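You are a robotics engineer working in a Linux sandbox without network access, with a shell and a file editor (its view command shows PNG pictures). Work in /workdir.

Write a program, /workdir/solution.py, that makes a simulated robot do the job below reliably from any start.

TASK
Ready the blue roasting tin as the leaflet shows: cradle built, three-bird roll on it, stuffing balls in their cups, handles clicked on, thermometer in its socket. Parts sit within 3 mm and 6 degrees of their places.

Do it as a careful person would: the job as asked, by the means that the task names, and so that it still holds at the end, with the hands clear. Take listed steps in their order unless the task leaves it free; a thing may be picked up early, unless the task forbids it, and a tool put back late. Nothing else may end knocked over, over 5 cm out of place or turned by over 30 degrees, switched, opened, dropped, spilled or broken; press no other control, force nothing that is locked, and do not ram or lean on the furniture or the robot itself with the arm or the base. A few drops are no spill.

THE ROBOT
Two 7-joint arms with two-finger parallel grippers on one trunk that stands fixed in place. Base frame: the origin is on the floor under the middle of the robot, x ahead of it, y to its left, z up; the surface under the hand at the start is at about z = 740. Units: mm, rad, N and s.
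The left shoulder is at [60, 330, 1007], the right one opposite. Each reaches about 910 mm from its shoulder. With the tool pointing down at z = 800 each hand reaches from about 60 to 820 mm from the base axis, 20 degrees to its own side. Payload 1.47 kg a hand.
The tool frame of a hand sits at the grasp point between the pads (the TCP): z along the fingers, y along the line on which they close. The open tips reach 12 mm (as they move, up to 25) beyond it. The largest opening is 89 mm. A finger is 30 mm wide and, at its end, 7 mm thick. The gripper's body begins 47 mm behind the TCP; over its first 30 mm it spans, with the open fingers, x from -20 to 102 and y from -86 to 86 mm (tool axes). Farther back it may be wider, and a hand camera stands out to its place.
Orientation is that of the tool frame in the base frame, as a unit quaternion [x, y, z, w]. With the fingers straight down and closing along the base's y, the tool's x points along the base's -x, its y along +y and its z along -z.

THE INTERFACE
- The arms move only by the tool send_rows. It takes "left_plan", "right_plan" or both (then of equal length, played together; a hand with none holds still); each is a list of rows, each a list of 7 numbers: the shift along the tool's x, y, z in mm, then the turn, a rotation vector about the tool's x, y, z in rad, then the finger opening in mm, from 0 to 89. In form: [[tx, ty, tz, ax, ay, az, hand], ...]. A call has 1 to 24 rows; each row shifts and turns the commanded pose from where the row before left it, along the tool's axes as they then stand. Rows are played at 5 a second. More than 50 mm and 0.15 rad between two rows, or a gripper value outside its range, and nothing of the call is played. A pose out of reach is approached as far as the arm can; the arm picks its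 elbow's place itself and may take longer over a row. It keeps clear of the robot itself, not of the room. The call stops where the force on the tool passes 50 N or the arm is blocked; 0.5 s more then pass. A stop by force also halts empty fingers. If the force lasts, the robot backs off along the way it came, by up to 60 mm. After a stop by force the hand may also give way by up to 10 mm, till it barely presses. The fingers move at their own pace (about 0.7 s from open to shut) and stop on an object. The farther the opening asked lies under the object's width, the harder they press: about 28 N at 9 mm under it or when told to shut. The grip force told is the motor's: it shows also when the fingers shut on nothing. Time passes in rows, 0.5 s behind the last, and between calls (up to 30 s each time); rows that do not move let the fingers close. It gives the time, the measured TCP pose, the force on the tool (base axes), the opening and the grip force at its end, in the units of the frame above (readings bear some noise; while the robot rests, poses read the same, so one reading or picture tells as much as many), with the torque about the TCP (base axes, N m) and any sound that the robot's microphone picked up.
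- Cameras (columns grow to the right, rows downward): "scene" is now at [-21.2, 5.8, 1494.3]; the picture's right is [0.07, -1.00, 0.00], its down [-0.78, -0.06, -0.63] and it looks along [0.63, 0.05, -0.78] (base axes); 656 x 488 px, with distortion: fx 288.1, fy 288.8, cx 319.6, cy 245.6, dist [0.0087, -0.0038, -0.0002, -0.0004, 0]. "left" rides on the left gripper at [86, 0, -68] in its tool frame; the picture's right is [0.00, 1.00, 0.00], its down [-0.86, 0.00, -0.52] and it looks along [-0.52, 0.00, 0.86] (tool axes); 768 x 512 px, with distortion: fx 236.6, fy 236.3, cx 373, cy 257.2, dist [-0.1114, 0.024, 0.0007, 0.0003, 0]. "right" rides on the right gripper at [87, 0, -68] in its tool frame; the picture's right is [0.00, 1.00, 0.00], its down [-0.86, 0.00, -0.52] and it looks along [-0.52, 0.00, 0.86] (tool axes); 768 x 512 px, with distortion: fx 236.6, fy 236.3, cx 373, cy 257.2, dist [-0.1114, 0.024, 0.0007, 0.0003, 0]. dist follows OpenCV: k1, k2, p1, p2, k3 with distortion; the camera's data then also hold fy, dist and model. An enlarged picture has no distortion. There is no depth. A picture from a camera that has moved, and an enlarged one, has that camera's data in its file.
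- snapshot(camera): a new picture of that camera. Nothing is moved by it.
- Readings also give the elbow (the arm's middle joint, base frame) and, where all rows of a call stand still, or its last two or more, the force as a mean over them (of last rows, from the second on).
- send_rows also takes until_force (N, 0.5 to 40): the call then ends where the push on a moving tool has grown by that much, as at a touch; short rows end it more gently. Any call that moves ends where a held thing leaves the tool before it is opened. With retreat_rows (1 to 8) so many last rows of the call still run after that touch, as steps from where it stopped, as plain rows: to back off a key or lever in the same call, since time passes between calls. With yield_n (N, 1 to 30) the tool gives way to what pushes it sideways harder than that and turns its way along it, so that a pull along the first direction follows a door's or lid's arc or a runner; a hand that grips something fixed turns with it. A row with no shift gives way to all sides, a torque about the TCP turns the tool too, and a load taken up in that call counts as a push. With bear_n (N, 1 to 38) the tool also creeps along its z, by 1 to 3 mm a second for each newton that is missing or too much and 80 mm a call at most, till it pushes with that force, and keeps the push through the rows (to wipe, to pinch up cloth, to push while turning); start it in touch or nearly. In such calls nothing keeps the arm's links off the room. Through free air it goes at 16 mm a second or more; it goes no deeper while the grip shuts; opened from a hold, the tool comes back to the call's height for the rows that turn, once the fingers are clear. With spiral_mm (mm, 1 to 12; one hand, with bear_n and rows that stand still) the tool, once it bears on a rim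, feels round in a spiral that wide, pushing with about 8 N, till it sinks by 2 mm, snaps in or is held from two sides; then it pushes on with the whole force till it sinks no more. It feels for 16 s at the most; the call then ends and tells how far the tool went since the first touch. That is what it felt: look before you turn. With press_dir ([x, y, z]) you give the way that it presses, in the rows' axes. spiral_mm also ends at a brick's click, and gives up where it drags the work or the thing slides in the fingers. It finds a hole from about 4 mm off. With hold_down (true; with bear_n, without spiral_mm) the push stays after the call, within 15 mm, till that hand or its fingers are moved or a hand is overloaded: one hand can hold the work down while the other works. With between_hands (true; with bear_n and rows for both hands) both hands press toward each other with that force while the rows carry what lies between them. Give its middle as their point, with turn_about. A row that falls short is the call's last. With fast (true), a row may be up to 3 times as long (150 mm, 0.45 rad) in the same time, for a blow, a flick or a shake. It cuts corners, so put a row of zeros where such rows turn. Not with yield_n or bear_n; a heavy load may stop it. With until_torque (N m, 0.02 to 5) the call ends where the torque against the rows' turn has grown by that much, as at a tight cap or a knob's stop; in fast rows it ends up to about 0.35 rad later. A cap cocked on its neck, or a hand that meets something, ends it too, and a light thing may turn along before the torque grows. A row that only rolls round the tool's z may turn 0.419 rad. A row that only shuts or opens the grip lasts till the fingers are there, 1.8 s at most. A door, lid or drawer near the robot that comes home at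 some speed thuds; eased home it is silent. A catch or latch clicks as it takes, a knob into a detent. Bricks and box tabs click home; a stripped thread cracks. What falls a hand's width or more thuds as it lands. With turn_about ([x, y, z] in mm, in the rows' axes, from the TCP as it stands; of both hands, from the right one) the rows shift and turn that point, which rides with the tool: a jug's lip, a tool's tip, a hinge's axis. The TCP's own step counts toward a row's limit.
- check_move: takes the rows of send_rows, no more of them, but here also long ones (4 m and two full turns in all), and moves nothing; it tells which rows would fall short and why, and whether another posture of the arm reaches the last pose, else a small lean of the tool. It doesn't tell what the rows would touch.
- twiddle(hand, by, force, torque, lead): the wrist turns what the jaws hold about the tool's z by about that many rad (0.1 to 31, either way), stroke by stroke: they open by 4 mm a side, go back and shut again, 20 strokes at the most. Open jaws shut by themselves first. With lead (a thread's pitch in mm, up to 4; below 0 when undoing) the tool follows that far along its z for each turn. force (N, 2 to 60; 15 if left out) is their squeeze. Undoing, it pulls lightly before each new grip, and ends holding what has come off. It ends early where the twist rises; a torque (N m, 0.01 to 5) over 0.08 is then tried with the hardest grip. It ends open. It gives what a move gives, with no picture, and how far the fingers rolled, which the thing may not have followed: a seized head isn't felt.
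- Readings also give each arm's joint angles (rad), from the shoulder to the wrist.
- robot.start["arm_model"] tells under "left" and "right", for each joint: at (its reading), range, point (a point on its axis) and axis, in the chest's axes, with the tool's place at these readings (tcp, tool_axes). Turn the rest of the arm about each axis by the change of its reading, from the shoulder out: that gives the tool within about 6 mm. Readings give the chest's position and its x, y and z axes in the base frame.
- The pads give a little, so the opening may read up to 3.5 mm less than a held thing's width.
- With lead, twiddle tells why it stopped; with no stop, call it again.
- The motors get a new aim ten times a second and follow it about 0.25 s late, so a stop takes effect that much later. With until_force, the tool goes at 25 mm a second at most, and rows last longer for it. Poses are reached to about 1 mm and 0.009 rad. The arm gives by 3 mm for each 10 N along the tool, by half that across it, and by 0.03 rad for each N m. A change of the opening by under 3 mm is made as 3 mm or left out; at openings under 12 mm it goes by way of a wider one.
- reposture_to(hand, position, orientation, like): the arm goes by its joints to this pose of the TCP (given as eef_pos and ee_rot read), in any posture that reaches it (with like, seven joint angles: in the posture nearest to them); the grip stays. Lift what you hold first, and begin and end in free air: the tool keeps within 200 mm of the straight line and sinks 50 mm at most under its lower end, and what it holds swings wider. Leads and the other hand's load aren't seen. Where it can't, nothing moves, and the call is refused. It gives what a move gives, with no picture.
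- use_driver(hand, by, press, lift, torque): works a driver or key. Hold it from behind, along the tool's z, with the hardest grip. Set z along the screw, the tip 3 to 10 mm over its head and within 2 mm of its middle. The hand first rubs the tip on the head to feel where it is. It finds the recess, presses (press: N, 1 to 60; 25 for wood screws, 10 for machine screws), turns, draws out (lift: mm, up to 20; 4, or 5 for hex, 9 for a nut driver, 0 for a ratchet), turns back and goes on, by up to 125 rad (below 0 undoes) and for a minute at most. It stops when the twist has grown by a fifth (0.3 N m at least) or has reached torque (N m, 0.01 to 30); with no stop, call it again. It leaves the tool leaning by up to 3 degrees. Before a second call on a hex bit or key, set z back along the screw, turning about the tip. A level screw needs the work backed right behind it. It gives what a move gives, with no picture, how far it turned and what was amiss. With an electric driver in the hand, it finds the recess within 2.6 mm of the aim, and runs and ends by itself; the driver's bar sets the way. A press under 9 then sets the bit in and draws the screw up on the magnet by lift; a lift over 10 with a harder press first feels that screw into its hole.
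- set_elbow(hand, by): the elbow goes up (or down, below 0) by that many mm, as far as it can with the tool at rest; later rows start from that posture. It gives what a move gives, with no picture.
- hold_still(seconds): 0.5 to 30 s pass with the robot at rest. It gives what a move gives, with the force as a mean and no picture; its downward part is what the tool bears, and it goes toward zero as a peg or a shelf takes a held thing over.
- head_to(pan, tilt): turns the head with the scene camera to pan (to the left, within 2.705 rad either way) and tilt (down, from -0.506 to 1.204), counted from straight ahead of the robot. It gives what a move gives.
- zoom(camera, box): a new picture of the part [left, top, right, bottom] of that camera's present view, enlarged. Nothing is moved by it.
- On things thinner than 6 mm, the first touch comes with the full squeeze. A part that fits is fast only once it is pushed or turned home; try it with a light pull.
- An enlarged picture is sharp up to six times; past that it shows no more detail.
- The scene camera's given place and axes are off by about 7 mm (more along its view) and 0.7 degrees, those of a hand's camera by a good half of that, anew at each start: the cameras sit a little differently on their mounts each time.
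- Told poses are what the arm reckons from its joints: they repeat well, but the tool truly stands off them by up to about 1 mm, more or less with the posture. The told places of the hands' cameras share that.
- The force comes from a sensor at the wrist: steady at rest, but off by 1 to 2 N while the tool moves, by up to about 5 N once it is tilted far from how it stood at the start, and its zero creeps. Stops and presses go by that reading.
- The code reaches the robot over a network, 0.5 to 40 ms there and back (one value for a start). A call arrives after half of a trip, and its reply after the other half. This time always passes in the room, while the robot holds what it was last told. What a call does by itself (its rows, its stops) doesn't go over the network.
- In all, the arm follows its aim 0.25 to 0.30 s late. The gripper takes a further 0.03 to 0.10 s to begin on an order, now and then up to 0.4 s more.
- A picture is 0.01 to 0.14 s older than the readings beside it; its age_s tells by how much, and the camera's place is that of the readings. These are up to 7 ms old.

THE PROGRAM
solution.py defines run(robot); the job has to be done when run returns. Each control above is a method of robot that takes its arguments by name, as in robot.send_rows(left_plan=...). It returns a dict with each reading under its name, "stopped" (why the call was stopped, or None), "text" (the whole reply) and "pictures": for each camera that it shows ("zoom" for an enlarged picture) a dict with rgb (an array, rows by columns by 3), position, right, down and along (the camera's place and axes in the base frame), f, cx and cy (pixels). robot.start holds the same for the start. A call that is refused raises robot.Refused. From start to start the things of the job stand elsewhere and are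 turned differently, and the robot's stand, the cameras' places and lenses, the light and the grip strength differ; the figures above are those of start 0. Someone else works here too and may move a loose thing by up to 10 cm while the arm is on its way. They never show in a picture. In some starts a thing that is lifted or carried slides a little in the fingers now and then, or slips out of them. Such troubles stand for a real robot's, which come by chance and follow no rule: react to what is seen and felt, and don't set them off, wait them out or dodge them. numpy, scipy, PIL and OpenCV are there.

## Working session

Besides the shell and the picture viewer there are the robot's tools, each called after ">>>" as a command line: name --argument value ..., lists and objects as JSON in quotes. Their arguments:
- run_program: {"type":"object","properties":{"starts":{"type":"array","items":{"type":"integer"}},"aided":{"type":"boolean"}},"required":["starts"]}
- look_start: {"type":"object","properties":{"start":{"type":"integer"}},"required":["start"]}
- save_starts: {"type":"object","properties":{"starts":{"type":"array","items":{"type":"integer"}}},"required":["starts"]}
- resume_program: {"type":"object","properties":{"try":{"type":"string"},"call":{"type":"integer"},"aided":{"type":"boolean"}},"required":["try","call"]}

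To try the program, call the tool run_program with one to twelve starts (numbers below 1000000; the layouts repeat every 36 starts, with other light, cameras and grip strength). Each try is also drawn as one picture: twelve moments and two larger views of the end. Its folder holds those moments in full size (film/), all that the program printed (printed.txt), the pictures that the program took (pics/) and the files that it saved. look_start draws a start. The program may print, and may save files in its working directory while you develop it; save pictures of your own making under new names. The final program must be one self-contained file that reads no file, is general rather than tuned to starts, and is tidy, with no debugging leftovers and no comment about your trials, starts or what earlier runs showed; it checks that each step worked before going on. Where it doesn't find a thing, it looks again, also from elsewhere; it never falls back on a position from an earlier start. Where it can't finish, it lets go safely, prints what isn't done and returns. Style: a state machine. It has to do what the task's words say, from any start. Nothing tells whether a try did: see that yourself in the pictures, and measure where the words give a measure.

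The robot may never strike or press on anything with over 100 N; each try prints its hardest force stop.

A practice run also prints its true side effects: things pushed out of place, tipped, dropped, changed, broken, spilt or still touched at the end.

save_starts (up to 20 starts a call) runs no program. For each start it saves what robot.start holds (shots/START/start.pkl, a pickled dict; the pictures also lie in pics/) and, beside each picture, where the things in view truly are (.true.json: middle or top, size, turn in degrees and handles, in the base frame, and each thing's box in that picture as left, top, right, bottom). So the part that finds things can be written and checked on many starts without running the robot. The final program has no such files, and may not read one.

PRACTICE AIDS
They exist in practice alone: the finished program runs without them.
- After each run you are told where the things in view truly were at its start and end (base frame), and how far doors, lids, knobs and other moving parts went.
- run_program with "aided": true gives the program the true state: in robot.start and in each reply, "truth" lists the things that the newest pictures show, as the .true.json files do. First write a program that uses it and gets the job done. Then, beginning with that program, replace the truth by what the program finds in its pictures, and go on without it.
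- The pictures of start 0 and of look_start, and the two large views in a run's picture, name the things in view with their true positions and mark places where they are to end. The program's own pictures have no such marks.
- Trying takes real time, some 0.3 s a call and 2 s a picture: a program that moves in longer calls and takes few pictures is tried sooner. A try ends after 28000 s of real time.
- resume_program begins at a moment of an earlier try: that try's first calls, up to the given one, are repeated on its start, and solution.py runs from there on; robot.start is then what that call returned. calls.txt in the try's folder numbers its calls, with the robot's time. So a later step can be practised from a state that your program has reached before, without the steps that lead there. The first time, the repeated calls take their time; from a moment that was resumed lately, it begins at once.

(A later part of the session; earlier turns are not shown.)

```bash
cd /workdir && cat src/80_job.py
```

```text
# ---------------------------------------------------------------- the job

PATIENCE, TOLERANCE = 8, 2.1
PATIENCE = 5  #dev
ROUND_THE_TIN = [(0, 0), (-240, 130), (-240, -130), (0, 280), (0, -280), (170, 130), (170, -130), (-240, 360), (-240, -360)]
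PROBES = [(0.0, 0.0)] + [radius * turn(Z, angle)[:2, 0] for radius, step in ((1.6, 60), (3.1, 36))
                         for angle in range(0, 360, step)]


class State(Enum):
    START = auto()
    CALIBRATE = auto()
    SURVEY = auto()
    SEARCH = auto()
    CONFIRM = auto()
    CHOOSE = auto()
    AIM = auto()
    DRAG = auto()
    GRASP = auto()
    LIFT = auto()
    CARRY = auto()
    SEAT = auto()
    RELEASE = auto()
    CHECK = auto()
    INSPECT = auto()
    RECOVER = auto()
    FINISH = auto()
    DONE = auto()


def round_about(thing, margin):
    """Points that frame a thing in a picture."""
    skin = thing.kind.shape.skin
    return carry(thing.pose, list(itertools.product(*zip(skin.min(0) - margin, skin.max(0) + margin))))


def squared_up(T):
    """The pose (tool frame) of a part, once the pads have centred it and pressed its sides flat against them."""
    normal = T[:3, np.abs(T[1, :3]).argmax()]
    out = twist([0, 0, 0, *np.degrees(np.cross(normal * np.sign(normal[1]), Y))]) @ T
    out[:3, 3] = T[:3, 3]
    return out


class Job:
    """The state machine. Each state is a method that returns the next state; a Setback leads to RECOVER.

    setbacks, and shifts of parts on the table, are counted since the last part went in. seen is the held part's pose as
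    the hand's camera last had it. leads are spots near which a missing part may be, and suspects may be such parts."""

    def __init__(self, robot):
        self.robot = robot
        self.hands = [Hand(robot, "left"), Hand(robot, "right")]
        self.scene = Camera(robot, "scene")
        self.world = World(tuple(self.hands))
        self.move = self.seen = self.trouble = None
        self.calibrated, self.setbacks, self.shifts = False, 0, 0
        self.inspections, self.leads, self.suspects = [], [], []

    def run(self, state=State.START):
        while state is not State.DONE:
            log("==", state.name); checkpoint(self, state)  #dev
            try:
                state = getattr(self, state.name.lower())()
            except Exception as setback:
                if not isinstance(setback, Setback): import traceback; traceback.print_exc()  #dev
                log("SETBACK", setback); print("setback in", state.name, setback)  #dev
                self.trouble, state = setback, State.FINISH if state is State.RECOVER else State.RECOVER

    # ------------------------------------------------------------ moving and looking

    @property
    def hand(self):
        return self.hands[0]

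    def use(self, hand):
        """Makes this the working hand, with the other one out of the way."""
        if hand is not self.hand:
            self.park()
            self.world.move_tin(self.world.tin.pose @ inverse(self.hand.bias) @ hand.bias)
            self.hands.reverse()

    def swing(self, goal):
        if not self.hand.swing_to(goal):
            raise Setback("the arm was stopped on its way")

    def park(self):
        if not self.hand.parked:
            self.travel(self.hand.gate)
            self.swing(self.hand.rest)
            self.hand.parked = True

    def travel(self, goal):
        """Takes the working hand to goal on a clear path, and brings an elbow that has drifted back up."""
        hand, held, clutter = self.hand, self.world.held, self.world.clutter()
        if hand.parked:
            hand.parked = False
            self.swing(hand.gate)
        legs = plan_path(hand, goal, clutter, carry(held.pose, held.kind.shape.skin[::2]) if held else None)
        if legs is None:
            raise Setback("there is no clear way for the arm")
        for stretch in stretches(legs):
            if not hand.follow(stretch, 160 if held else 220):
                raise Setback("the arm was stopped on its way")
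            drift = np.linalg.norm(hand.elbow - posture(hand.side, hand.aim)[1])
            if drift > np.clip(clutter.round_arm(hand.side, hand.aim) - 20, 25, 70):
                hand.swing_to(hand.aim)

    def overview(self):
        self.park()
        pose, pictures = camera_pose(self.scene.lens), []
        for xs, ys in itertools.product(((150, 530), (530, 930)), ((-520, -140), (-140, 240), (240, 640))):
            pictures.append(self.scene.picture(pose, list(itertools.product(xs, ys, (TABLE, TABLE + 40)))))
        return Overview(from_above(pictures, (120, -560), (1000, 700)))

    def beside(self, hover, step):
        """A free pose about step (tool axes) from hover, on either side; hover itself if there is none."""
        hand, clutter = self.hand, self.world.clutter()
        poses = (raised(hover, up) @ shift(*np.multiply(step, share)) for up in (0, 20) for share in (1, -1, 0.6, -0.6))
        return next((T for T in poses if strain(hand.side, T) < 9 and clutter.round(hand.side, T, hand.opening) > 12),
                    hover)

    def look(self, points, *poses):
        pictures = []
        for T in poses:
            if T is not self.hand.aim:
                self.travel(T)
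            pictures.append(self.hand.picture(points))
        return pictures

    def find_tin_in(self, picture, span):
        T = self.world.fit([picture], self.world.tin, span)
        if T is None:
            raise Setback("the tin isn't where it was")
        return T

    def sight_tin(self, pictures):
        """Blends these pictures into what is known of the tin's pose (if it has moved, they alone count).

        The cameras' poses are then shifted to match, so that the pictures measure against the tin."""
        world = self.world
        T = world.fit(pictures, world.tin, [6, 6, 1, 0.2, 0.2, 2])
        if T is None or support(pictures, TIN.shape, T) < 0.45:
            raise Setback("the tin isn't where it was")
        change = untwist(inverse(world.tin.pose) @ T)
        world.sightings = 1 if np.linalg.norm(change[:2]) > 4 or abs(change[5]) > 1.2 else world.sightings + 1
        world.move_tin(world.tin.pose @ twist(change * max(1 / world.sightings, 0.4)))
        for picture in pictures:
            picture.pose = world.tin.pose @ inverse(T) @ picture.pose

    # ------------------------------------------------------------ states: getting to know the table

    def start(self):
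        for hand in self.hands:
            hand.parked = hand.parked or (hand.swing_to(hand.gate) and hand.swing_to(hand.rest))
        view = self.overview()
        self.world.room.pose = self.world.find_room(view.picture, 170)
        self.world.find_leaflets(view)
        self.world.find_tin(view)
        return State.CALIBRATE

    def calibrate(self):
        """Corrects the mounts of all cameras by their views of the tin, and measures where the side wall stands."""
        world, tin, reckoned = self.world, self.world.tin, {}
        corner = carry(world.room.pose, [(-40, 40, 0), (-40, -400, 0), (550, 40, 0)])
        for hand in world.hands:
            self.use(hand)
            hand.opening, views = 89.0, []
            for distance, twist_by in ((280, 0), (240, 75), (240, -75)):
                T = viewpoint(hand, world.clutter(), tin.pose[:3, 3], distance, twist_by)
                if T is not None:
                    picture, = self.look(np.r_[round_about(tin, 25), carry(T, FINGERS.points)], T)
                    slide = 18 if views else 48
                    views.append((picture, self.find_tin_in(picture, [slide, slide, 16, 0.7, 0.7, 3])))
                    world.move_tin(views[-1][1])
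            if not views:
                raise Setback("the tin is out of reach")
            fingers = finger_views([picture for picture, _ in views])
            hand.camera.mount, off, tip = calibrate(
                (TIN.shape, [20, 20, 0, 0.2, 0.2, 3], [(picture, tin.pose, T) for picture, T in views]),
                (FINGERS, [0.3, 0.3, 0.3, 0, 0, 0], fingers))
            proofs = [support([picture], TIN.shape, tin.pose @ off) for picture, _ in views]
            proofs.append(np.mean([support([picture], FINGERS, tool @ tip) for picture, tool, _ in fingers]))
            log("mount", hand.name, untwist(hand.camera.mount), pv(tin.pose @ off), "tip", tip[:3, 3], np.round(proofs, 2))  #dev
            if min(proofs) < 0.45 or np.linalg.norm(tip[:3, 3]) > 5:
                raise Setback("the views of the tin and of the fingers don't agree")
            world.move_tin(tin.pose @ off)
            hand.move_tip(tip)
            reckoned[hand] = tin.pose
            if hand.side > 0:
                world.room.pose = world.find_room(*self.look(corner, hand.gate), 45)
        for hand in world.hands:
            hand.bias = inverse(tin.pose) @ reckoned[hand]
        self.park()
        of_tin, of_room = (self.scene.picture(camera_pose(self.scene.lens), points) for points in (round_about(tin, 50), corner))
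        self.scene.mount, *_ = calibrate(
            (TIN.shape, [0.3, 0.3, 0.3, 0.05, 0.05, 0.1], [(of_tin, tin.pose, self.find_tin_in(of_tin, [48, 48, 0, 0, 0, 3]))]),
            (ROOM.shape, [1, 1, 0.3, 0, 0, 0.1], [(of_room, world.room.pose, world.find_room(of_room, 45))]))
        log("mount scene", untwist(self.scene.mount))  #dev
        self.calibrated, world.sightings = True, 1
        return State.SURVEY

    def survey(self):
        world, view = self.world, self.overview()
        world.find_leaflets(view)
        world.find_tin(view)
        world.forget_absent(view)
        self.suspects += world.find_parts(view)
        self.leads += list(world.tin.pose[:2, 3] + ROUND_THE_TIN)
        return State.CARRY if world.held else State.CHOOSE

    def look_round(self, point, distance, frame):
        """Pictures of the points in frame, from several sides of point, with the handiest hand; none if it is out of reach."""
        for hand in sorted(self.hands, key=lambda hand: np.linalg.norm(point - shoulder(hand.side)) - 150 * (hand is self.hand)):
            poses = [viewpoint(hand, self.world.clutter(), point, distance, twist_by) for twist_by in (65, 0, -65)]
            poses = [T for T in poses if T is not None]
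            if len(poses) > 1:
                self.use(hand)
                hand.opening = 89.0
                return self.look(frame, *poses)
        return []

    @property
    def certainty(self):
        """The proof at which a part that was missing counts as found."""
        return 0.52 - 0.02 * self.setbacks

    def search(self):
        """Looks at the table round the next lead, for all that is missing or has shifted."""
        world, point = self.world, np.r_[self.leads.pop(0)[:2], TABLE]
        pictures = self.look_round(point, 290, point + list(itertools.product((-170, 170), (-170, 170), [0])))
        if pictures:
            log("searching", point, [p.number for p in pictures]); _SEARCHES.append((_plain(self, {}, self.robot), point, [(p.number, p.pose, p.tool, p.fingers) for p in pictures])); pickle.dump(_SEARCHES, open("searches.pkl", "wb"))  #dev
            world.take_stock(pictures)
            for kind in PARTS:
                self.suspects += world.find_strays(pictures, kind, point, 190, self.certainty + 0.08)
        return State.CHOOSE

    def confirm(self):
        """Takes a close look at what may be a missing part."""
        thing = self.suspects.pop(0)
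        point = thing.pose[:3, 3]
        pictures = self.look_round(point, 230, round_about(thing, 35)) if self.world.missing(thing.kind) else []
        if pictures:
            log("searching", point, [p.number for p in pictures], "close", thing.kind.name); _SEARCHES.append((_plain(self, {}, self.robot), point, [(p.number, p.pose, p.tool, p.fingers) for p in pictures])); pickle.dump(_SEARCHES, open("searches.pkl", "wb"))  #dev
            self.world.find_strays(pictures, thing.kind, point, 35, self.certainty)
        return State.CHOOSE

    def choose(self):
        world = self.world
        if self.suspects:
            return State.CONFIRM
        if self.leads and any(map(world.missing, PARTS)):
            return State.SEARCH
        world.adopt()
        place, self.leads = world.due(), []
        stage = place and place.kind
        if stage in (ROLL, HANDLE, None) and stage not in self.inspections:
            self.inspections.append(stage)
            return State.INSPECT
        if not place:
            return State.FINISH
        if world.missing(place.kind):
            raise Setback(f"a {place.kind.name} is not in sight")
        if self.shifts > PATIENCE:
            raise Setback(f"shifting the {place.kind.name} doesn't bring it within reach")
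        things = [thing for thing in world.loose if thing.kind is place.kind]
        astray = [thing for thing in things if world.in_tin(thing.pose[:3, 3])]
        self.move = plan_step(world, self.hands, astray or things, place) or plan_step(world, self.hands, things, place)
        if not self.move:
            self.lose_sight_of((astray or things)[0], "can't be brought to its place")
        log("move", self.move.hand.name, place.kind.name, pv(self.move.pick), "->", pv(self.move.put), self.move.place is not None)  #dev
        return State.AIM

    # ------------------------------------------------------------ states: taking a part

    def lose_sight_of(self, thing, why="isn't where it was"):
        self.world.loose.remove(thing)
        self.world.doubts.append(thing)
        self.leads.append(thing.pose[:3, 3])
        raise Setback(f"the {thing.kind.name} {why}")

    def aim(self):
        world, thing, hover = self.world, self.move.thing, backed(self.move.pick)
        self.use(self.move.hand)
        self.hand.opening = self.move.opening
        pictures = self.look(round_about(thing, 22), self.beside(hover, thing.kind.sidestep), hover)
        T = world.fit(pictures, thing, level_span(thing.pose, 10, 6, 3, 1), level_span(thing.pose, 6, 4, 6, 8))
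        if T is None:
            self.lose_sight_of(thing)
        thing.pose = T
        planned, self.move = self.move, plan_step(world, [self.hand], [thing], world.due())
        if not self.move or (planned.grip and not self.move.grip):
            self.shifts += 1
            return State.CHOOSE
        return State.GRASP if self.move.grip else State.DRAG

    def approach(self):
        """Brings the open fingers to the move's pick pose, with a last look at the part on the way."""
        hand, move, thing = self.hand, self.move, self.move.thing
        hand.opening = move.opening
        if max(apart(hand.aim, backed(move.pick))) > 8:
            self.travel(backed(move.pick))
        hand.go(backed(move.pick, 32))
        T = self.world.fit([hand.picture(round_about(thing, 15))], thing, level_span(thing.pose, 8, 5))
        if T is None or apart(T, thing.pose)[0] > 4:
            hand.go(backed(move.pick))
            self.lose_sight_of(thing)
        if hand.feel(move.pick, 15, 4) and hand.pose[2, 3] > move.pick[2, 3] + 1.5:
            hand.go(backed(move.pick))
            hand.failures.append(move.pick)
            raise Setback("the fingers met something on their way down")

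    def drag(self):
        hand, move = self.hand, self.move
        self.approach()
        for _ in range(6):
            if not hand.feel(raised(move.put, hand.aim[2, 3] - move.put[2, 3]), 25, 14):
                break
        hand.go(backed(hand.aim))
        self.world.loose.remove(move.thing)
        self.shifts += 1
        return State.SURVEY

    def grasp(self):
        world, hand, move, kind = self.world, self.hand, self.move, self.move.thing.kind
        self.approach()
        if move.grip.sink and not hand.stopped:
            hand.feel(backed(move.pick, -move.grip.sink), 3, 1.5)
        (hand.pinch if kind in (BALL, ROLL) else hand.open_to)(move.grip.width - kind.bite)
        if not self.gripping():
            hand.open_to(move.opening)
            hand.go(backed(move.pick))
            hand.failures.append(move.pick)
            raise Setback(f"the fingers missed the {kind.name}")
        world.loose.remove(move.thing)
        world.held = held = Thing(kind, inverse(hand.pose) @ move.pick @ inverse(move.grip.pose))
        log("held", untwist(held.pose @ move.grip.pose))  #dev
        held.pose[1, 3] = inverse(move.grip.pose)[1, 3]
        if kind in (FRAME, HANDLE):
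            held.pose = squared_up(held.pose)
        if kind is not BALL:
            self.seen = self.fit_held(self.picture_held(), held.pose, (2.5, 1.5, 2.5), (0.7, 1.5, 0.7))
        return State.LIFT

    def gripping(self):
        return 2.5 < self.hand.gap < self.move.grip.width + 3 and self.hand.squeeze > 1

    def picture_held(self):
        held = self.world.held
        return self.hand.picture(round_about(Thing(held.kind, self.hand.pose @ held.pose), 10))

    def fit_held(self, picture, pose, slides, turns):
        """The held part's pose in the tool frame as the picture has it, within slides and turns (tool axes) of pose."""
        kind, axes = self.world.held.kind, np.abs(pose[:3, :3].T).round(1)
        T = self.world.fit([picture], Thing(kind.squashed or kind, picture.tool @ pose), np.r_[axes @ slides, axes @ turns])
        if T is not None: log("  in hand", untwist(inverse(picture.tool) @ T @ self.move.grip.pose))  #dev
        return pose if T is None else inverse(picture.tool) @ T

    def has_slid(self):
        """Whether the held part has moved in the fingers since it was last seen; if so, its pose is corrected."""
        held = self.world.held
        if not self.gripping():
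            raise Setback(f"the {held.kind.name} has slipped out of the fingers")
        if held.kind is BALL:
            return False
        picture, shape = self.picture_held(), (held.kind.squashed or held.kind).shape
        poses = [self.seen, self.fit_held(picture, self.seen, (5, 0, 5), (0, 5, 0)),
                 self.fit_held(picture, self.seen, (15, 0, 15), (0, 25, 0))]
        proofs = [support([picture], shape, picture.tool @ pose) for pose in poses]
        log("  slid?", np.round(proofs, 2))  #dev
        now = poses[np.argmax(proofs - np.array([0, 0.08, 0.13]))]
        if now is self.seen:
            return False
        log("SLID", untwist(now @ inverse(self.seen))); print("slid", held.kind.name, untwist(now @ inverse(self.seen)).round(1))  #dev
        held.pose, self.seen = now @ inverse(self.seen) @ held.pose, now
        return True

    def lift(self):
        hand = self.hand
        if not hand.go(raised(hand.aim, 50), 60):
            raise Setback(f"the {self.world.held.kind.name} didn't come up")
        self.has_slid()
        return State.CARRY

    # ------------------------------------------------------------ states: putting it in its place

    def goal_aside(self):
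        """Where to lay the held part down on the table, or None."""
        world, move, held = self.world, self.move, self.world.held
        planned = move.put @ inverse(move.grip.pose)
        for spots in ([planned] * move.shifts, rest_spots(world, Thing(held.kind, planned))):
            goals = [T @ twin for T in spots for twin in held.kind.twins]
            goal = plan_put(world, self.hand, move.grip.width, goals) if goals else None
            if goal is not None:
                return goal
        return None

    def carry(self):
        world, hand, move, held = self.world, self.hand, self.move, self.world.held
        seat = None if move.grip.rough else plan_put(world, hand, move.grip.width, seats(world, world.due()))
        afresh = held.kind is not FRAME and self.setbacks % 3 == 2
        aside = self.goal_aside() if seat is None or afresh else None
        goal, move.place = (seat, world.due()) if aside is None else (aside, None)
        if goal is None:
            raise Setback(f"there is nowhere to put the {held.kind.name}")
        self.travel(raised(goal @ inverse(held.pose), 50))
        if move.place:
            on_tin = inverse(world.tin.pose) @ goal
            self.sight_tin([hand.picture(round_about(world.tin, 10))])
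            goal = world.tin.pose @ on_tin
            if held.kind is HANDLE:
                goal = self.over_pegs(goal)
        if self.has_slid():
            return State.CARRY
        move.put = goal @ inverse(held.pose)
        return State.SEAT

    def over_pegs(self, goal):
        """A handle's goal, set over the pegs of its frame as they stand: a frame can lean in its slot."""
        world, hover = self.world, self.hand.aim
        frame = min((part for part in world.placed if part.kind is FRAME), key=lambda part: apart(part.pose, goal)[0])
        pictures = self.look(round_about(frame, 8), self.beside(hover, (0, 45, 0)), self.beside(hover, (0, -45, 0)))
        self.travel(hover)
        T = world.fit(pictures, frame, [2, 2, 2, 0.3, 3, 0.6])
        if T is None:
            raise Setback("a frame isn't in its slot")
        return flat(*carry(T, (0, 0, 87)) - 4.3 * Z, yaw_of(goal) + wrap(yaw_of(T) - yaw_of(frame.pose)))

    def seat(self):
        hand, move, kind = self.hand, self.move, self.world.held.kind
        entry = move.place.entry if move.place else 3
        if move.place and kind is FRAME:
            self.tip_in()
        elif move.place and kind in (HANDLE, THERMOMETER):
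            self.enter(raised(move.put, entry + 3), 9)
        elif move.place and kind is BALL:
            if self.enter(raised(move.put, 24), 19):
                hand.feel(raised(move.put, 5), 3, 2)
        else:
            hand.settle(raised(move.put, entry + 4))
        hand.feel(raised(hand.aim, move.put[2, 3] - hand.aim[2, 3] - 2.5), *{BALL: (3, 2), ROLL: (3, 3)}.get(kind, (5, 5)))
        height = hand.pose[2, 3] - move.put[2, 3]
        log("seat height", height, "error", hand.pose[:2, 3] - move.put[:2, 3])  #dev
        if not self.gripping():
            raise Setback(f"the {kind.name} has slipped out of the fingers")
        if move.place and height > (4 if kind is FRAME else 7):
            hand.failures.append(move.put)
            raise Setback(f"the {kind.name} doesn't go down into its place")
        if move.place and kind is HANDLE and not (hand.snapped or hand.press(32) or self.is_fast()):
            raise Setback("the handle doesn't click on")
        if move.place and kind is THERMOMETER:
            deeper = (raised(move.put, -depth) for depth in (18, 12, 6))
            hand.feel(next((T for T in deeper if self.world.clutter().round_hand(T, hand.gap + 6) > 1.5), hand.aim), 8, 4)
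        return State.RELEASE

    def enter(self, above, depth):
        """Lowers the held part from above by depth; where it is stopped, tries again to the side. True if it had to."""
        hand = self.hand
        for probe in PROBES:
            hand.settle(shift(*probe) @ above)
            if not hand.feel(raised(hand.aim, -depth), 3, 5):
                log("entered at", probe)  #dev
                return any(probe)
            hand.go(raised(hand.aim, above[2, 3] - hand.aim[2, 3]), 30)
            if not self.gripping():
                break
        hand.failures.append(self.move.put)
        raise Setback(f"the {self.world.held.kind.name} doesn't find its way in")

    def tip_in(self):
        """Enters a frame in its slot: one corner first, along to the slot's end, and then the other corner."""
        hand, held = self.hand, self.world.held
        frame = self.move.put @ held.pose
        end = -np.sign(frame[:3, 1] @ (frame[:3, 3] - shoulder(hand.side)))

        def tool(inset, height, tilt):
            corner = shift(0, end * 57.8)
            return frame @ corner @ shift(0, -end * inset, height) @ turn(X, -end * tilt) @ inverse(held.pose @ corner)

        self.enter(tool(2.5, 23, 3.5), 8.5)
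        correction = shift(*(hand.aim[:3, 3] - tool(2.5, 14.5, 3.5)[:3, 3]))
        hand.feel(correction @ tool(-1.5, 14.5, 3.5), 3, 2.5)
        correction = shift(*(hand.aim[:3, 3] - tool(0, 14.5, 3.5)[:3, 3]))
        hand.feel(correction @ tool(0, 14.5, 0), 6, 6)
        log("tipped in", correction[:3, 3], hand.pose[2, 3] - self.move.put[2, 3])  #dev

    def is_fast(self):
        """Tries the held part with a light pull."""
        hand, aim = self.hand, self.hand.aim
        fast = hand.feel(raised(aim, 6), 3, 2.5)
        hand.feel(aim, 5, 10)
        return fast

    def release(self):
        world, hand, move = self.world, self.hand, self.move
        move.thing.pose, world.held = hand.pose @ world.held.pose, None
        hand.open_to(move.grip.width + move.thing.kind.slack)
        hand.go(backed(hand.aim, 25), 40)
        hand.go(backed(hand.aim, 45))
        if not move.place:
            world.loose.append(move.thing)
            self.shifts += 1
            self.setbacks += self.setbacks % 3 == 2
            return State.CHOOSE
        move.place.part = move.thing
        world.move_tin(world.tin.pose)
        return State.CHECK

    def check(self):
        hover, place = self.hand.aim, self.move.place
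        pictures = self.look(round_about(self.world.tin, 10), hover, self.beside(hover, place.kind.sidestep))
        self.sight_tin(pictures)
        if not self.world.verify(pictures, place, TOLERANCE + 0.2 * self.setbacks):
            self.leads.append(self.world.tin.pose[:3, 3])
            raise Setback(f"the {place.kind.name} doesn't sit right")
        self.setbacks = self.shifts = 0
        return State.CHOOSE

    def inspect(self):
        """Another look at the uppermost parts, which only lie in their places and could have been shifted since."""
        world, hand = self.world, self.hand
        poses = (viewpoint(hand, world.clutter(), carry(world.tin.pose, (x, 0, 20)), 250) for x in (-50, 50))
        pictures = self.look(round_about(world.tin, 10), *(T for T in poses if T is not None))
        if pictures:
            self.sight_tin(pictures)
            world.verify_shown(pictures, (ROLL, BALL) if any(part.kind is ROLL for part in world.placed) else (FRAME, ROD))
            self.leads.append(world.tin.pose[:3, 3])
        return State.CHOOSE

    # ------------------------------------------------------------ states: trouble, and the end

    def recover(self):
        world, hand = self.world, self.hand
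        self.setbacks += 1
        dropped = world.held and not self.gripping()
        if dropped:
            print("LOST", world.held.kind.name, hand.pose[:3, 3].round(), _CALLS[0]); log("LOST", world.held.kind.name)  #dev
            world.held, self.leads = None, [hand.pose[:3, 3]]
        if not hand.parked and hand.aim[2, 3] < TABLE + 150:
            hand.feel(within_reach(hand.side, raised(hand.aim, 40)), 25, 15)
        if self.setbacks > PATIENCE:
            return State.FINISH
        if not self.calibrated:
            return State.START
        if dropped:
            return State.INSPECT
        return State.CHOOSE if self.leads and not world.held else State.SURVEY

    def finish(self):
        world, hand = self.world, self.hand
        if world.held:
            with suppress(Exception):
                goal = self.goal_aside()
                self.travel(tool_pose((*free_spots(world)[0], 900), 0) if goal is None
                            else raised(goal @ inverse(world.held.pose), 30))
            with suppress(Exception):
                if not hand.parked:
                    hand.feel(raised(hand.aim, TABLE - carry(hand.aim, world.held.skin)[:, 2].min()), 15, 4)
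                    hand.open_to(self.move.opening)
                    hand.go(backed(hand.aim))
                    world.held = None
        with suppress(Exception):
            self.park()
        undone = Counter(place.kind.name for place in world.places if not place.part)
        if undone:
            print(f"Stopped because {self.trouble}. Not in place:", ", ".join(f"{n} x {name}" for name, n in undone.items()))
        return State.DONE


def run(robot):
    Job(robot).run()
```

```bash
cd /workdir && cat src/50_hand.py src/60_world.py
```

```text
# ---------------------------------------------------------------- cameras and hands

class Camera:
    """Takes enlarged pictures; mount corrects the camera's told pose."""

    def __init__(self, robot, name):
        self.robot, self.name = robot, name
        self.lens = robot.start["pictures"][name]
        self.mount = np.eye(4)

    def picture(self, pose, points):
        """A picture that holds the points, with the camera at pose.

        The place told with a picture stands a little off the arm's readings, so the one derived from these is kept."""
        size = np.array(self.lens["rgb"].shape[1::-1])
        local = carry(inverse(pose @ self.mount), points)
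        plane = (local[:, :2] / np.maximum(local[:, 2:], 10)).clip(-1.6, 1.6)
        square = (plane ** 2).sum(1, keepdims=True).clip(0, 2.5)
        k1, k2 = self.lens.get("dist", (0, 0))[:2]
        pixels = self.lens["f"] * plane * (1 + k1 * square + k2 * square ** 2) + [self.lens["cx"], self.lens["cy"]]
        low, high = pixels.min(0).clip(0, size), pixels.max(0).clip(0, size)
        half = size * np.clip(((high - low) / size).max(), 1 / 6, 0.98) / 2
        middle = ((low + high) / 2).clip(half, size - half)
        box = [int(v) for v in np.r_[middle - half, middle + half]]
        data = self.robot.zoom(camera=self.name, box=box)["pictures"]["zoom"]
        picture = Picture(dict(data, position=pose[:3, 3]), self.mount)
        _CALLS[1] += 1; picture.number = _CALLS[1] - 1; _CALLS[0] += 1; log("    zoom", picture.number, box)  #dev
        return picture


def paced(path, speed):
    """One pose a row along the path; fast moves ease in and out."""
    steps = np.array([untwist(inverse(A) @ B) for A, B in zip(path, path[1:])])
    lengths = np.maximum(np.linalg.norm(steps[:, :3], axis=1), 5.5 * np.linalg.norm(steps[:, 3:], axis=1)) + 1e-6
    marks = np.r_[0, np.cumsum(lengths)]
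    pace = np.ones(int(np.ceil(marks[-1] * 5 / speed)))
    if speed > 60 and marks[-1] > 8:
        pace = np.r_[0.25, 0.6, pace[1:], 0.6, 0.25]
    poses = []
    for mark in np.cumsum(pace) / pace.sum() * marks[-1]:
        k = min(np.searchsorted(marks, mark), len(steps)) - 1
        poses.append(path[k] @ twist(steps[k] * (mark - marks[k]) / lengths[k]))
    return poses


class Hand:
    """One arm with its gripper and camera. aim is the commanded pose, pose the measured one.

    rest is out of the head's view of the table. The arm gets there by its joints from gate, where the upper arm stands
    upright, which keeps the elbow off the wall. failures are poses at which something went wrong. tip is where the fingers truly stand in the
    told tool frame, and bias is how far off this arm reckons the tin."""

    def __init__(self, robot, name):
        self.robot, self.name = robot, name
        self.side = 1 if name == "left" else -1
        self.camera, self.tip = Camera(robot, name), np.eye(4)
        self.note(robot.start)
        self.aim, self.opening = self.pose, min(self.gap, 89.0)
        self.parked, self.failures, self.bias = False, [], np.eye(4)
        self.camera_on_tool = inverse(self.pose) @ camera_pose(self.camera.lens)
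        self.rest = tool_pose((230, 360, 1200) if self.side > 0 else (260, -450, 1170), 0)
        self.gate = tool_pose((520, 200 * self.side, 1100), 0)

    def note(self, reply):
        def read(key):
            return np.array(reply[f"{self.name}_{key}"], float)

        told = shift(*read("eef_pos"))
        told[:3, :3] = Rotation.from_quat(read("ee_rot")).as_matrix()
        self.pose = told @ self.tip
        self.force, self.torque, self.joints = read("ft_force"), read("wrist_torque"), read("joint angles")
        self.gap, self.squeeze, self.elbow = float(read("finger_gap")), float(read("gripper_force")), read("elbow")
        self.stopped = reply["stopped"]
        self.snapped = any(line.startswith("heard") and "snap" in line for line in reply["text"].splitlines())
        log_reply(self, reply)  #dev

    def move_tip(self, by):
        self.tip, self.pose, self.aim = self.tip @ by, self.pose @ by, self.aim @ by
        self.camera_on_tool = inverse(by) @ self.camera_on_tool

    def play(self, poses, **options):
        """Passes through the poses, one a row. False if the move was cut short."""
        for first in range(0, len(poses), 24):
            path = [self.aim, *poses[first:first + 24]]
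            steps = [untwist(inverse(A) @ B) for A, B in zip(path, path[1:])]
            told = (untwist(self.tip @ twist(step) @ inverse(self.tip)) for step in steps)
            rows = [[*step[:3].tolist(), *np.radians(step[3:]).tolist(), float(self.opening)] for step in told]
            log("play", len(rows), options)  #dev
            self.aim = path[-1]  #dev
            self.note(self.robot.send_rows(**{self.name + "_plan": rows}, **options))
            self.aim = path[-1]
            if self.stopped:
                passed = (A @ twist(step * share) for A, step in zip(path, steps) for share in np.linspace(0, 1, 21))
                self.aim = min(passed, key=lambda T: sum(apart(T, self.pose)))
            if self.stopped or "until_force" not in options:
                self.track()
            if self.stopped:
                return False
        return True

    def track(self):
        """Rows are relative, so aim can drift from what the arm is really told: this keeps it near the measured pose."""
        error = untwist(inverse(self.aim) @ self.pose).reshape(2, 3)
        excess = (np.linalg.norm(error, axis=1, keepdims=True) - [[1.0], [0.55]]).clip(0)
        self.aim = self.aim @ twist((unit(error) * excess).ravel())

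    def follow(self, legs, speed=200.0, **options):
        """Moves along the legs (lists of poses) at up to speed, in mm/s."""
        poses = [self.aim]
        for leg in legs:
            poses += paced([poses[-1], *leg], speed)
        return self.play(poses[1:] + poses[-1:] * (not options), **options)

    def go(self, T, speed=120.0, **options):
        return self.follow([[T]], speed, **options)

    def feel(self, T, speed, force):
        """Moves to T, unless it meets something first. True if it did."""
        speed = max(speed, apart(self.aim, T)[0] / 4.6)
        return not self.go(T, speed, until_force=force)

    def press(self, force):
        """Pushes straight down in short steps till something snaps or the force is reached, and eases off again.

        The arm gives outward as it pushes, so the aim is drawn in to match. True if something snapped."""
        aim, start, free, snapped = self.aim, self.pose[:3, 3], self.force, False
        outward = unit((start - shoulder(self.side))[:2])
        for _ in range(16):
            if snapped or self.force[2] - free[2] > force:
                break
            aside = 0.3 * (self.force - free)[:2] - 0.5 * (self.pose[:3, 3] - start)[:2] - 0.75 * outward
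            self.play([shift(*aside, -2.5) @ self.aim], until_force=40)
            snapped = self.snapped
        self.follow([[raised(aim, self.pose[2, 3] - start[2])]], 30, until_force=40)
        return snapped

    def settle(self, T, within=0.25):
        """Goes to T and corrects what the arm falls short by sideways."""
        self.go(T, 60)
        for _ in range(4):
            error = T[:2, 3] - self.pose[:2, 3]
            if np.linalg.norm(error) > within:
                self.go(shift(*0.8 * error) @ self.aim)

    def open_to(self, opening):
        self.opening = float(np.clip(opening, 0, 89))
        self.play([self.aim])

    def pinch(self, opening):
        """Shuts the fingers on something soft, a little farther each time, till they hold it lightly."""
        for _ in range(4):
            self.open_to(opening)
            self.play([self.aim])
            if self.squeeze > 2.3:
                break
            self.open_to(opening + 3.5)
            opening -= 1.1

    def swing_to(self, T):
        """Goes to T by the joints, into the elbow-up posture."""
        try:
            self.note(self.robot.reposture_to(hand=self.name, position=(T @ inverse(self.tip))[:3, 3].tolist(),
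                                              orientation=Rotation.from_matrix(T[:3, :3]).as_quat().tolist(),
                                              like=posture(self.side, T)[0].tolist()))
        except self.robot.Refused as refusal:
            log("REFUSED", refusal)  #dev
            return False
        self.aim = self.pose if self.stopped else T
        return not self.stopped

    def picture(self, points):
        """A picture of the points. It also tells where the tool stood, and the fingers as solids."""
        picture = self.camera.picture(self.pose @ self.camera_on_tool, points)
        picture.tool = picture.told @ inverse(self.camera_on_tool)
        fingers = Shape(mesh=100.0)
        for (low, high), k in itertools.product(finger_boxes(self.gap), (1, -1)):
            fingers.box(low * [1, k, 1], high * [1, k, 1])
        picture.screens = picture.fingers = list(fingers.solids_at(picture.tool))
        return picture


# ---------------------------------------------------------------- what is known about the table

class Setback(Exception):
    """A step didn't work out."""


class World:
    """Poses are in the base frame, but that of the held part is in the tool frame.

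    doubts are finds that a close look did not bear out. sightings counts close looks at the tin where it now stands."""

    def __init__(self, hands=()):
        self.hands, self.steps = hands, leaflet_steps()
        self.room = Thing(ROOM, flat(230, 570, TABLE, 0))
        self.tin = self.tray = self.stand = self.held = None
        self.leaflets, self.racks, self.loose, self.doubts = [], {}, [], []
        self.lumps, self.cached, self.sightings = np.zeros((0, 3)), (None, None), 0

    @property
    def places(self):
        return [place for step in self.steps for place in step]

    @property
    def placed(self):
        return [place.part for place in self.places if place.part]

    def due(self):
        """The next place to fill: of the empty ones in the first unfinished step, the hardest to reach."""
        def distance(place):
            return min(np.linalg.norm((self.tin.pose @ place.pose)[:3, 3] - shoulder(side)) for side in (1, -1))

        empty = ([place for place in step if not place.part] for step in self.steps)
        return max(next(filter(None, empty), []), key=distance, default=None)

    def missing(self, kind):
        return kind.count - sum(thing.kind is kind for thing in (*self.placed, *self.loose, self.held) if thing)

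    def mistakes(self):
        return [thing for thing in self.doubts if sum(overlap(thing, other) for other in self.doubts) > 1]

    def things(self, without=None):
        things = self.room, *self.leaflets, *self.racks.values(), self.tin, self.tray, self.stand, *self.placed, *self.loose
        return [thing for thing in things if thing and thing is not without]

    def clutter(self, without=None):
        things = self.things(without)
        state = (len(self.lumps), *(thing.pose.tobytes() for thing in things))
        if state != self.cached[0]:
            self.cached = state, Clutter(np.concatenate([self.lumps] + [thing.skin for thing in things]))
        return self.cached[1]

    def bounds(self):
        """The corners of the part of the table on which the kit may lie."""
        return self.room.pose[:2, 3] + [10, -980], self.room.pose[:2, 3] + [770, -10]

    def in_tin(self, point):
        return (np.abs(carry(inverse(self.tin.pose), point)[:2]) < (148, 108)).all()

    def floor(self, point):
        on_tray = self.tray and (np.abs(carry(inverse(self.tray.pose), point)[:2]) < 116).all()
        return TABLE + TIN_FLOOR * bool(on_tray or self.in_tin(point))

    def move_tin(self, T):
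        self.tin.pose = flat(*T[:2, 3], TABLE, yaw_of(T))
        for place in self.places:
            if place.part:
                place.part.pose = self.tin.pose @ place.pose

    def shade(self, pictures, thing):
        """Tells the pictures what may stand between them and the thing."""
        near = [other for other in self.things(thing) if np.linalg.norm(other.pose[:3, 3] - thing.pose[:3, 3]) < 290]
        for picture in pictures:
            picture.screens = [*picture.fingers, *(solid for other in near for solid in other.solids)]
            if self.held and picture.fingers and thing.kind not in (self.held.kind, self.held.kind.squashed):
                picture.screens += list(self.held.kind.shape.solids_at(picture.tool @ self.held.pose))

    def fit(self, pictures, thing, *spans):
        """The thing's pose by close pictures, or None if they don't bear it out. A later span has to fit clearly better."""
        kind, best, needed = thing.kind, None, thing.kind.proof
        self.shade(pictures, thing)
        for span in spans:
            T, proof = kind.locate(pictures, thing.pose, span)
            log("  fit", kind.name, pv(T), "moved", untwist(inverse(thing.pose) @ T), "proof", proof)  #dev
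            _FITS.append((kind.name, [p.number for p in pictures], [p.pose for p in pictures], T, proof))  #dev
            if proof > needed:
                best, needed = T, proof + 0.07
        return best

    def find_room(self, picture, span):
        T, proof = locate([picture], ROOM.shape, self.room.pose, [span, span, 0, 0, 0, 0], 1.0)
        log("room", pv(T), proof)  #dev
        if proof < 0.2:
            raise Setback("the table's edges are not in sight")
        return T

    def find_leaflets(self, view):
        T, proof = locate([view.picture], LEAFLET.shape, self.room.pose @ shift(608, -430), [100, 100, 0, 0, 0, 3], 1.5)
        log("leaflet", pv(T), proof)  #dev
        if proof < 0.4:
            raise Setback("the leaflet is not in sight")
        self.leaflets = [Thing(LEAFLET, T), Thing(LEAFLET, T @ shift(-12, -715))]

    def find_tin(self, view):
        if self.tin and self.in_view(view, self.tin, 1.5):
            return
        found = view.hunt(TIN, *self.bounds(), wipe=False)
        if not found:
            raise Setback("the tin is not in sight")
        ends, self.sightings = [found[0].pose @ flip for flip in HALF_TURNS], 0
        if self.placed:
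            self.move_tin(min(ends, key=lambda T: apart(T, self.tin.pose)[1]))
        else:
            self.tin = Thing(TIN, max(ends, key=lambda T: support([view.picture], TIN.shape, T)))
        log("tin", pv(self.tin.pose))  #dev

    def share_shown(self, pictures, thing):
        """How much of the thing's outline is in these pictures and not hidden by something else."""
        def count(framed):
            return sum(len(picture.outline(thing.kind.shape, thing.pose, framed=framed)[0]) for picture in pictures)

        self.shade(pictures, thing)
        shown = count(True)
        for picture in pictures:
            picture.screens = []
        return shown / max(count(False), 1)

    def in_view(self, view, thing, share):
        """Whether the view shows the thing about where it is thought to be, with that share of the usual proof."""
        self.shade([view.whole], thing)
        proof = locate([view.whole], thing.kind.shape, thing.pose, level_span(thing.pose, 5, 0), 1.0)[1]
        log("  in view", thing.kind.name, pv(thing.pose), proof)  #dev
        return bool(proof > share * thing.kind.proof)

    def forget_absent(self, view):
        self.loose = [thing for thing in self.loose
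                      if self.share_shown([view.whole], thing) < 0.5 or self.in_view(view, thing, 0.7)]

    def hunt(self, view, kind, count=1):
        things = view.hunt(kind, *self.bounds(), count, self.loose + self.mistakes()) if count > 0 else []
        for thing in things:
            height = thing.pose[2, 3] + self.floor(thing.pose[:3, 3]) - TABLE
            thing.pose[:3, 3] = view.picture.at_height(view.picture.project(thing.pose[:3, 3]), height)
            log("  found", kind.name, pv(thing.pose))  #dev
        return things

    def find_parts(self, view):
        """Adds the loose parts that the view shows clearly to those that are known. Returns those that need a close look."""
        for thing in (*self.leaflets, self.tin, *self.placed, *self.loose):
            view.cover(thing)
        self.tray = self.tray or next(iter(view.hunt(TRAY, *self.bounds(), wipe=False)), None)
        self.stand = self.stand or next(iter(self.hunt(view, STAND)), None)
        if self.stand:
            view.cover(self.stand)
        for kind in (ROLL, BALL, HANDLE):
            self.loose += self.hunt(view, kind, self.missing(kind))
        for kind, rack in RACKS.items():
            for row in self.hunt(view, rack.row, self.missing(kind) // kind.count):
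                self.racks[kind] = Thing(rack.kind, row.pose)
                self.loose += [Thing(kind, row.pose @ slot) for slot in rack.slots]
        suspects = [thing for kind in RACKS for thing in self.hunt(view, kind, self.missing(kind))]
        for thing in filter(None, (self.tray, *self.racks.values())):
            view.cover(thing)
        lumps = view.lumps()
        self.lumps = lumps[lumps[:, 0] > self.bounds()[0][0]]
        view.wipe(morph(view.masks["tinted"] | view.masks["brown"], cv2.MORPH_DILATE, 9))
        if self.missing(THERMOMETER):
            suspects += self.hunt(view, THERMOMETER, 2)
            suspects += [Thing(THERMOMETER, self.stand.pose @ IN_STAND)] if self.stand else []
        return suspects

    def verify(self, pictures, place, tolerance):
        """Measures a part against its place. One that is off counts as loose again, and one that isn't seen as lost."""
        thing = place.part
        spans = [[6, 6, 1, 0, 0, 0]] if thing.kind is BALL else [[6, 6, 0, 0, 0, 3], [6, 6, 6, 3, 3, 3]]
        T = self.fit(pictures, thing, *spans)
        log("placed", thing.kind.name, None if T is None else untwist(inverse(thing.pose) @ T))  #dev
        if T is not None:
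            miss = np.linalg.norm((T - thing.pose)[:3, 3] * [1, 1, 0.6])
            if miss < tolerance or thing.kind is HANDLE:
                return True
            thing.pose = T
            self.loose.append(thing)
        place.part = None
        return False

    def verify_shown(self, pictures, kinds):
        for place in self.places:
            if place.part and place.kind in kinds and self.share_shown(pictures, place.part) > 0.65:
                self.verify(pictures, place, 3.0)

    def adopt(self):
        """Counts loose parts as placed that already sit in a place of the present step."""
        step = next((step for step in self.steps if not all(place.part for place in step)), [])
        for place, thing in itertools.product(step, self.loose):
            if not place.part and thing.kind is place.kind and thing.kind is not HANDLE and thing in self.loose:
                twins = self.tin.pose @ place.pose @ np.array(place.kind.twins)
                if any(distance < 1.5 and angle < 8 for distance, angle in (apart(T, thing.pose) for T in twins)):
                    self.loose.remove(thing)
                    place.part = thing

    def take_stock(self, pictures):
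        """Checks the known parts against close pictures; those that have gone count as missing."""
        for thing in list(self.loose):
            if self.share_shown(pictures, thing) > 0.65:
                T = self.fit(pictures, thing, level_span(thing.pose, 6, 4, 2, 1))
                if T is None:
                    self.loose.remove(thing)
                else:
                    thing.pose = T

    def could_lie(self, thing):
        """Whether the thing would rest on the table or on something known, rather than be sunk in or float."""
        lowest = thing.skin[:, 2].min() - TABLE
        return -4 < lowest < 8 or (lowest > 0 and self.clutter().gap_to(thing.skin) < 6)

    def find_strays(self, pictures, kind, point, reach, certainty):
        """Adds the missing parts of a kind that the pictures show for certain within reach of point. Returns likely ones."""
        while self.missing(kind):
            found = strays(self, pictures, kind, point, reach)
            log("strays", kind.name, [(pv(t.pose), round(float(p), 2)) for t, p in found[:4]])  #dev
            if not found or found[0][1] < certainty:
                return [thing for thing, proof in found[:2] if proof > kind.proof]
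            thing = found[0][0]
            _FITS.append((kind.name, [p.number for p in pictures], [p.pose for p in pictures], thing.pose, found[0][1]))  #dev
            self.loose.append(thing)
            self.lumps = self.lumps[cKDTree(thing.skin[:, :2]).query(self.lumps[:, :2])[0] > 25]
        return []


def strays(world, pictures, kind, point, reach):
    """Things of a kind that would account for what the known things leave unexplained, with their proof, the best first."""
    known, leads = world.things(), []
    rests = [T for some in kind.rests.values() for T in some] + list(kind.tumbles)
    for picture in pictures:
        picture.screens = [*picture.fingers, *(solid for board in world.leaflets for solid in board.solids)]
        view = Overview(from_above([picture], point - reach - 130, point + reach + 130))
        view.picture.screens = picture.screens
        view.picture = view.picture.without(known)
        for board in world.leaflets:
            view.cover(board)
        leads += view.leads(kind, kind.colour or "edges", rests, point[:2] - reach, point[:2] + reach, True)[:15]
    views, tried, found = [picture.without(known) for picture in pictures], [], []
    for _, T in sorted(leads, key=lambda lead: -lead[0]):
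        if len(tried) < 12 and not any(distance < 10 and angle < 15 for distance, angle in (apart(T, S) for S in tried)):
            tried.append(T)
            T, proof = kind.locate(views, T, level_span(T, 12, 6, 20, 12), 1.0)
            if proof > 0.7 * kind.proof:
                found.append(max((T, proof), kind.locate(views, T, level_span(T, 5, 5, 5, 10)), key=lambda find: find[1]))
    things, others = [], [other for other in world.loose + world.placed if other.kind is kind]
    for T, proof in sorted(found, key=lambda find: -find[1]):
        thing = Thing(kind, T)
        if world.could_lie(thing) and not any(apart(other.pose, T)[0] < 5 for other in others):
            things.append((thing, proof))
            others.append(thing)
    return things
```

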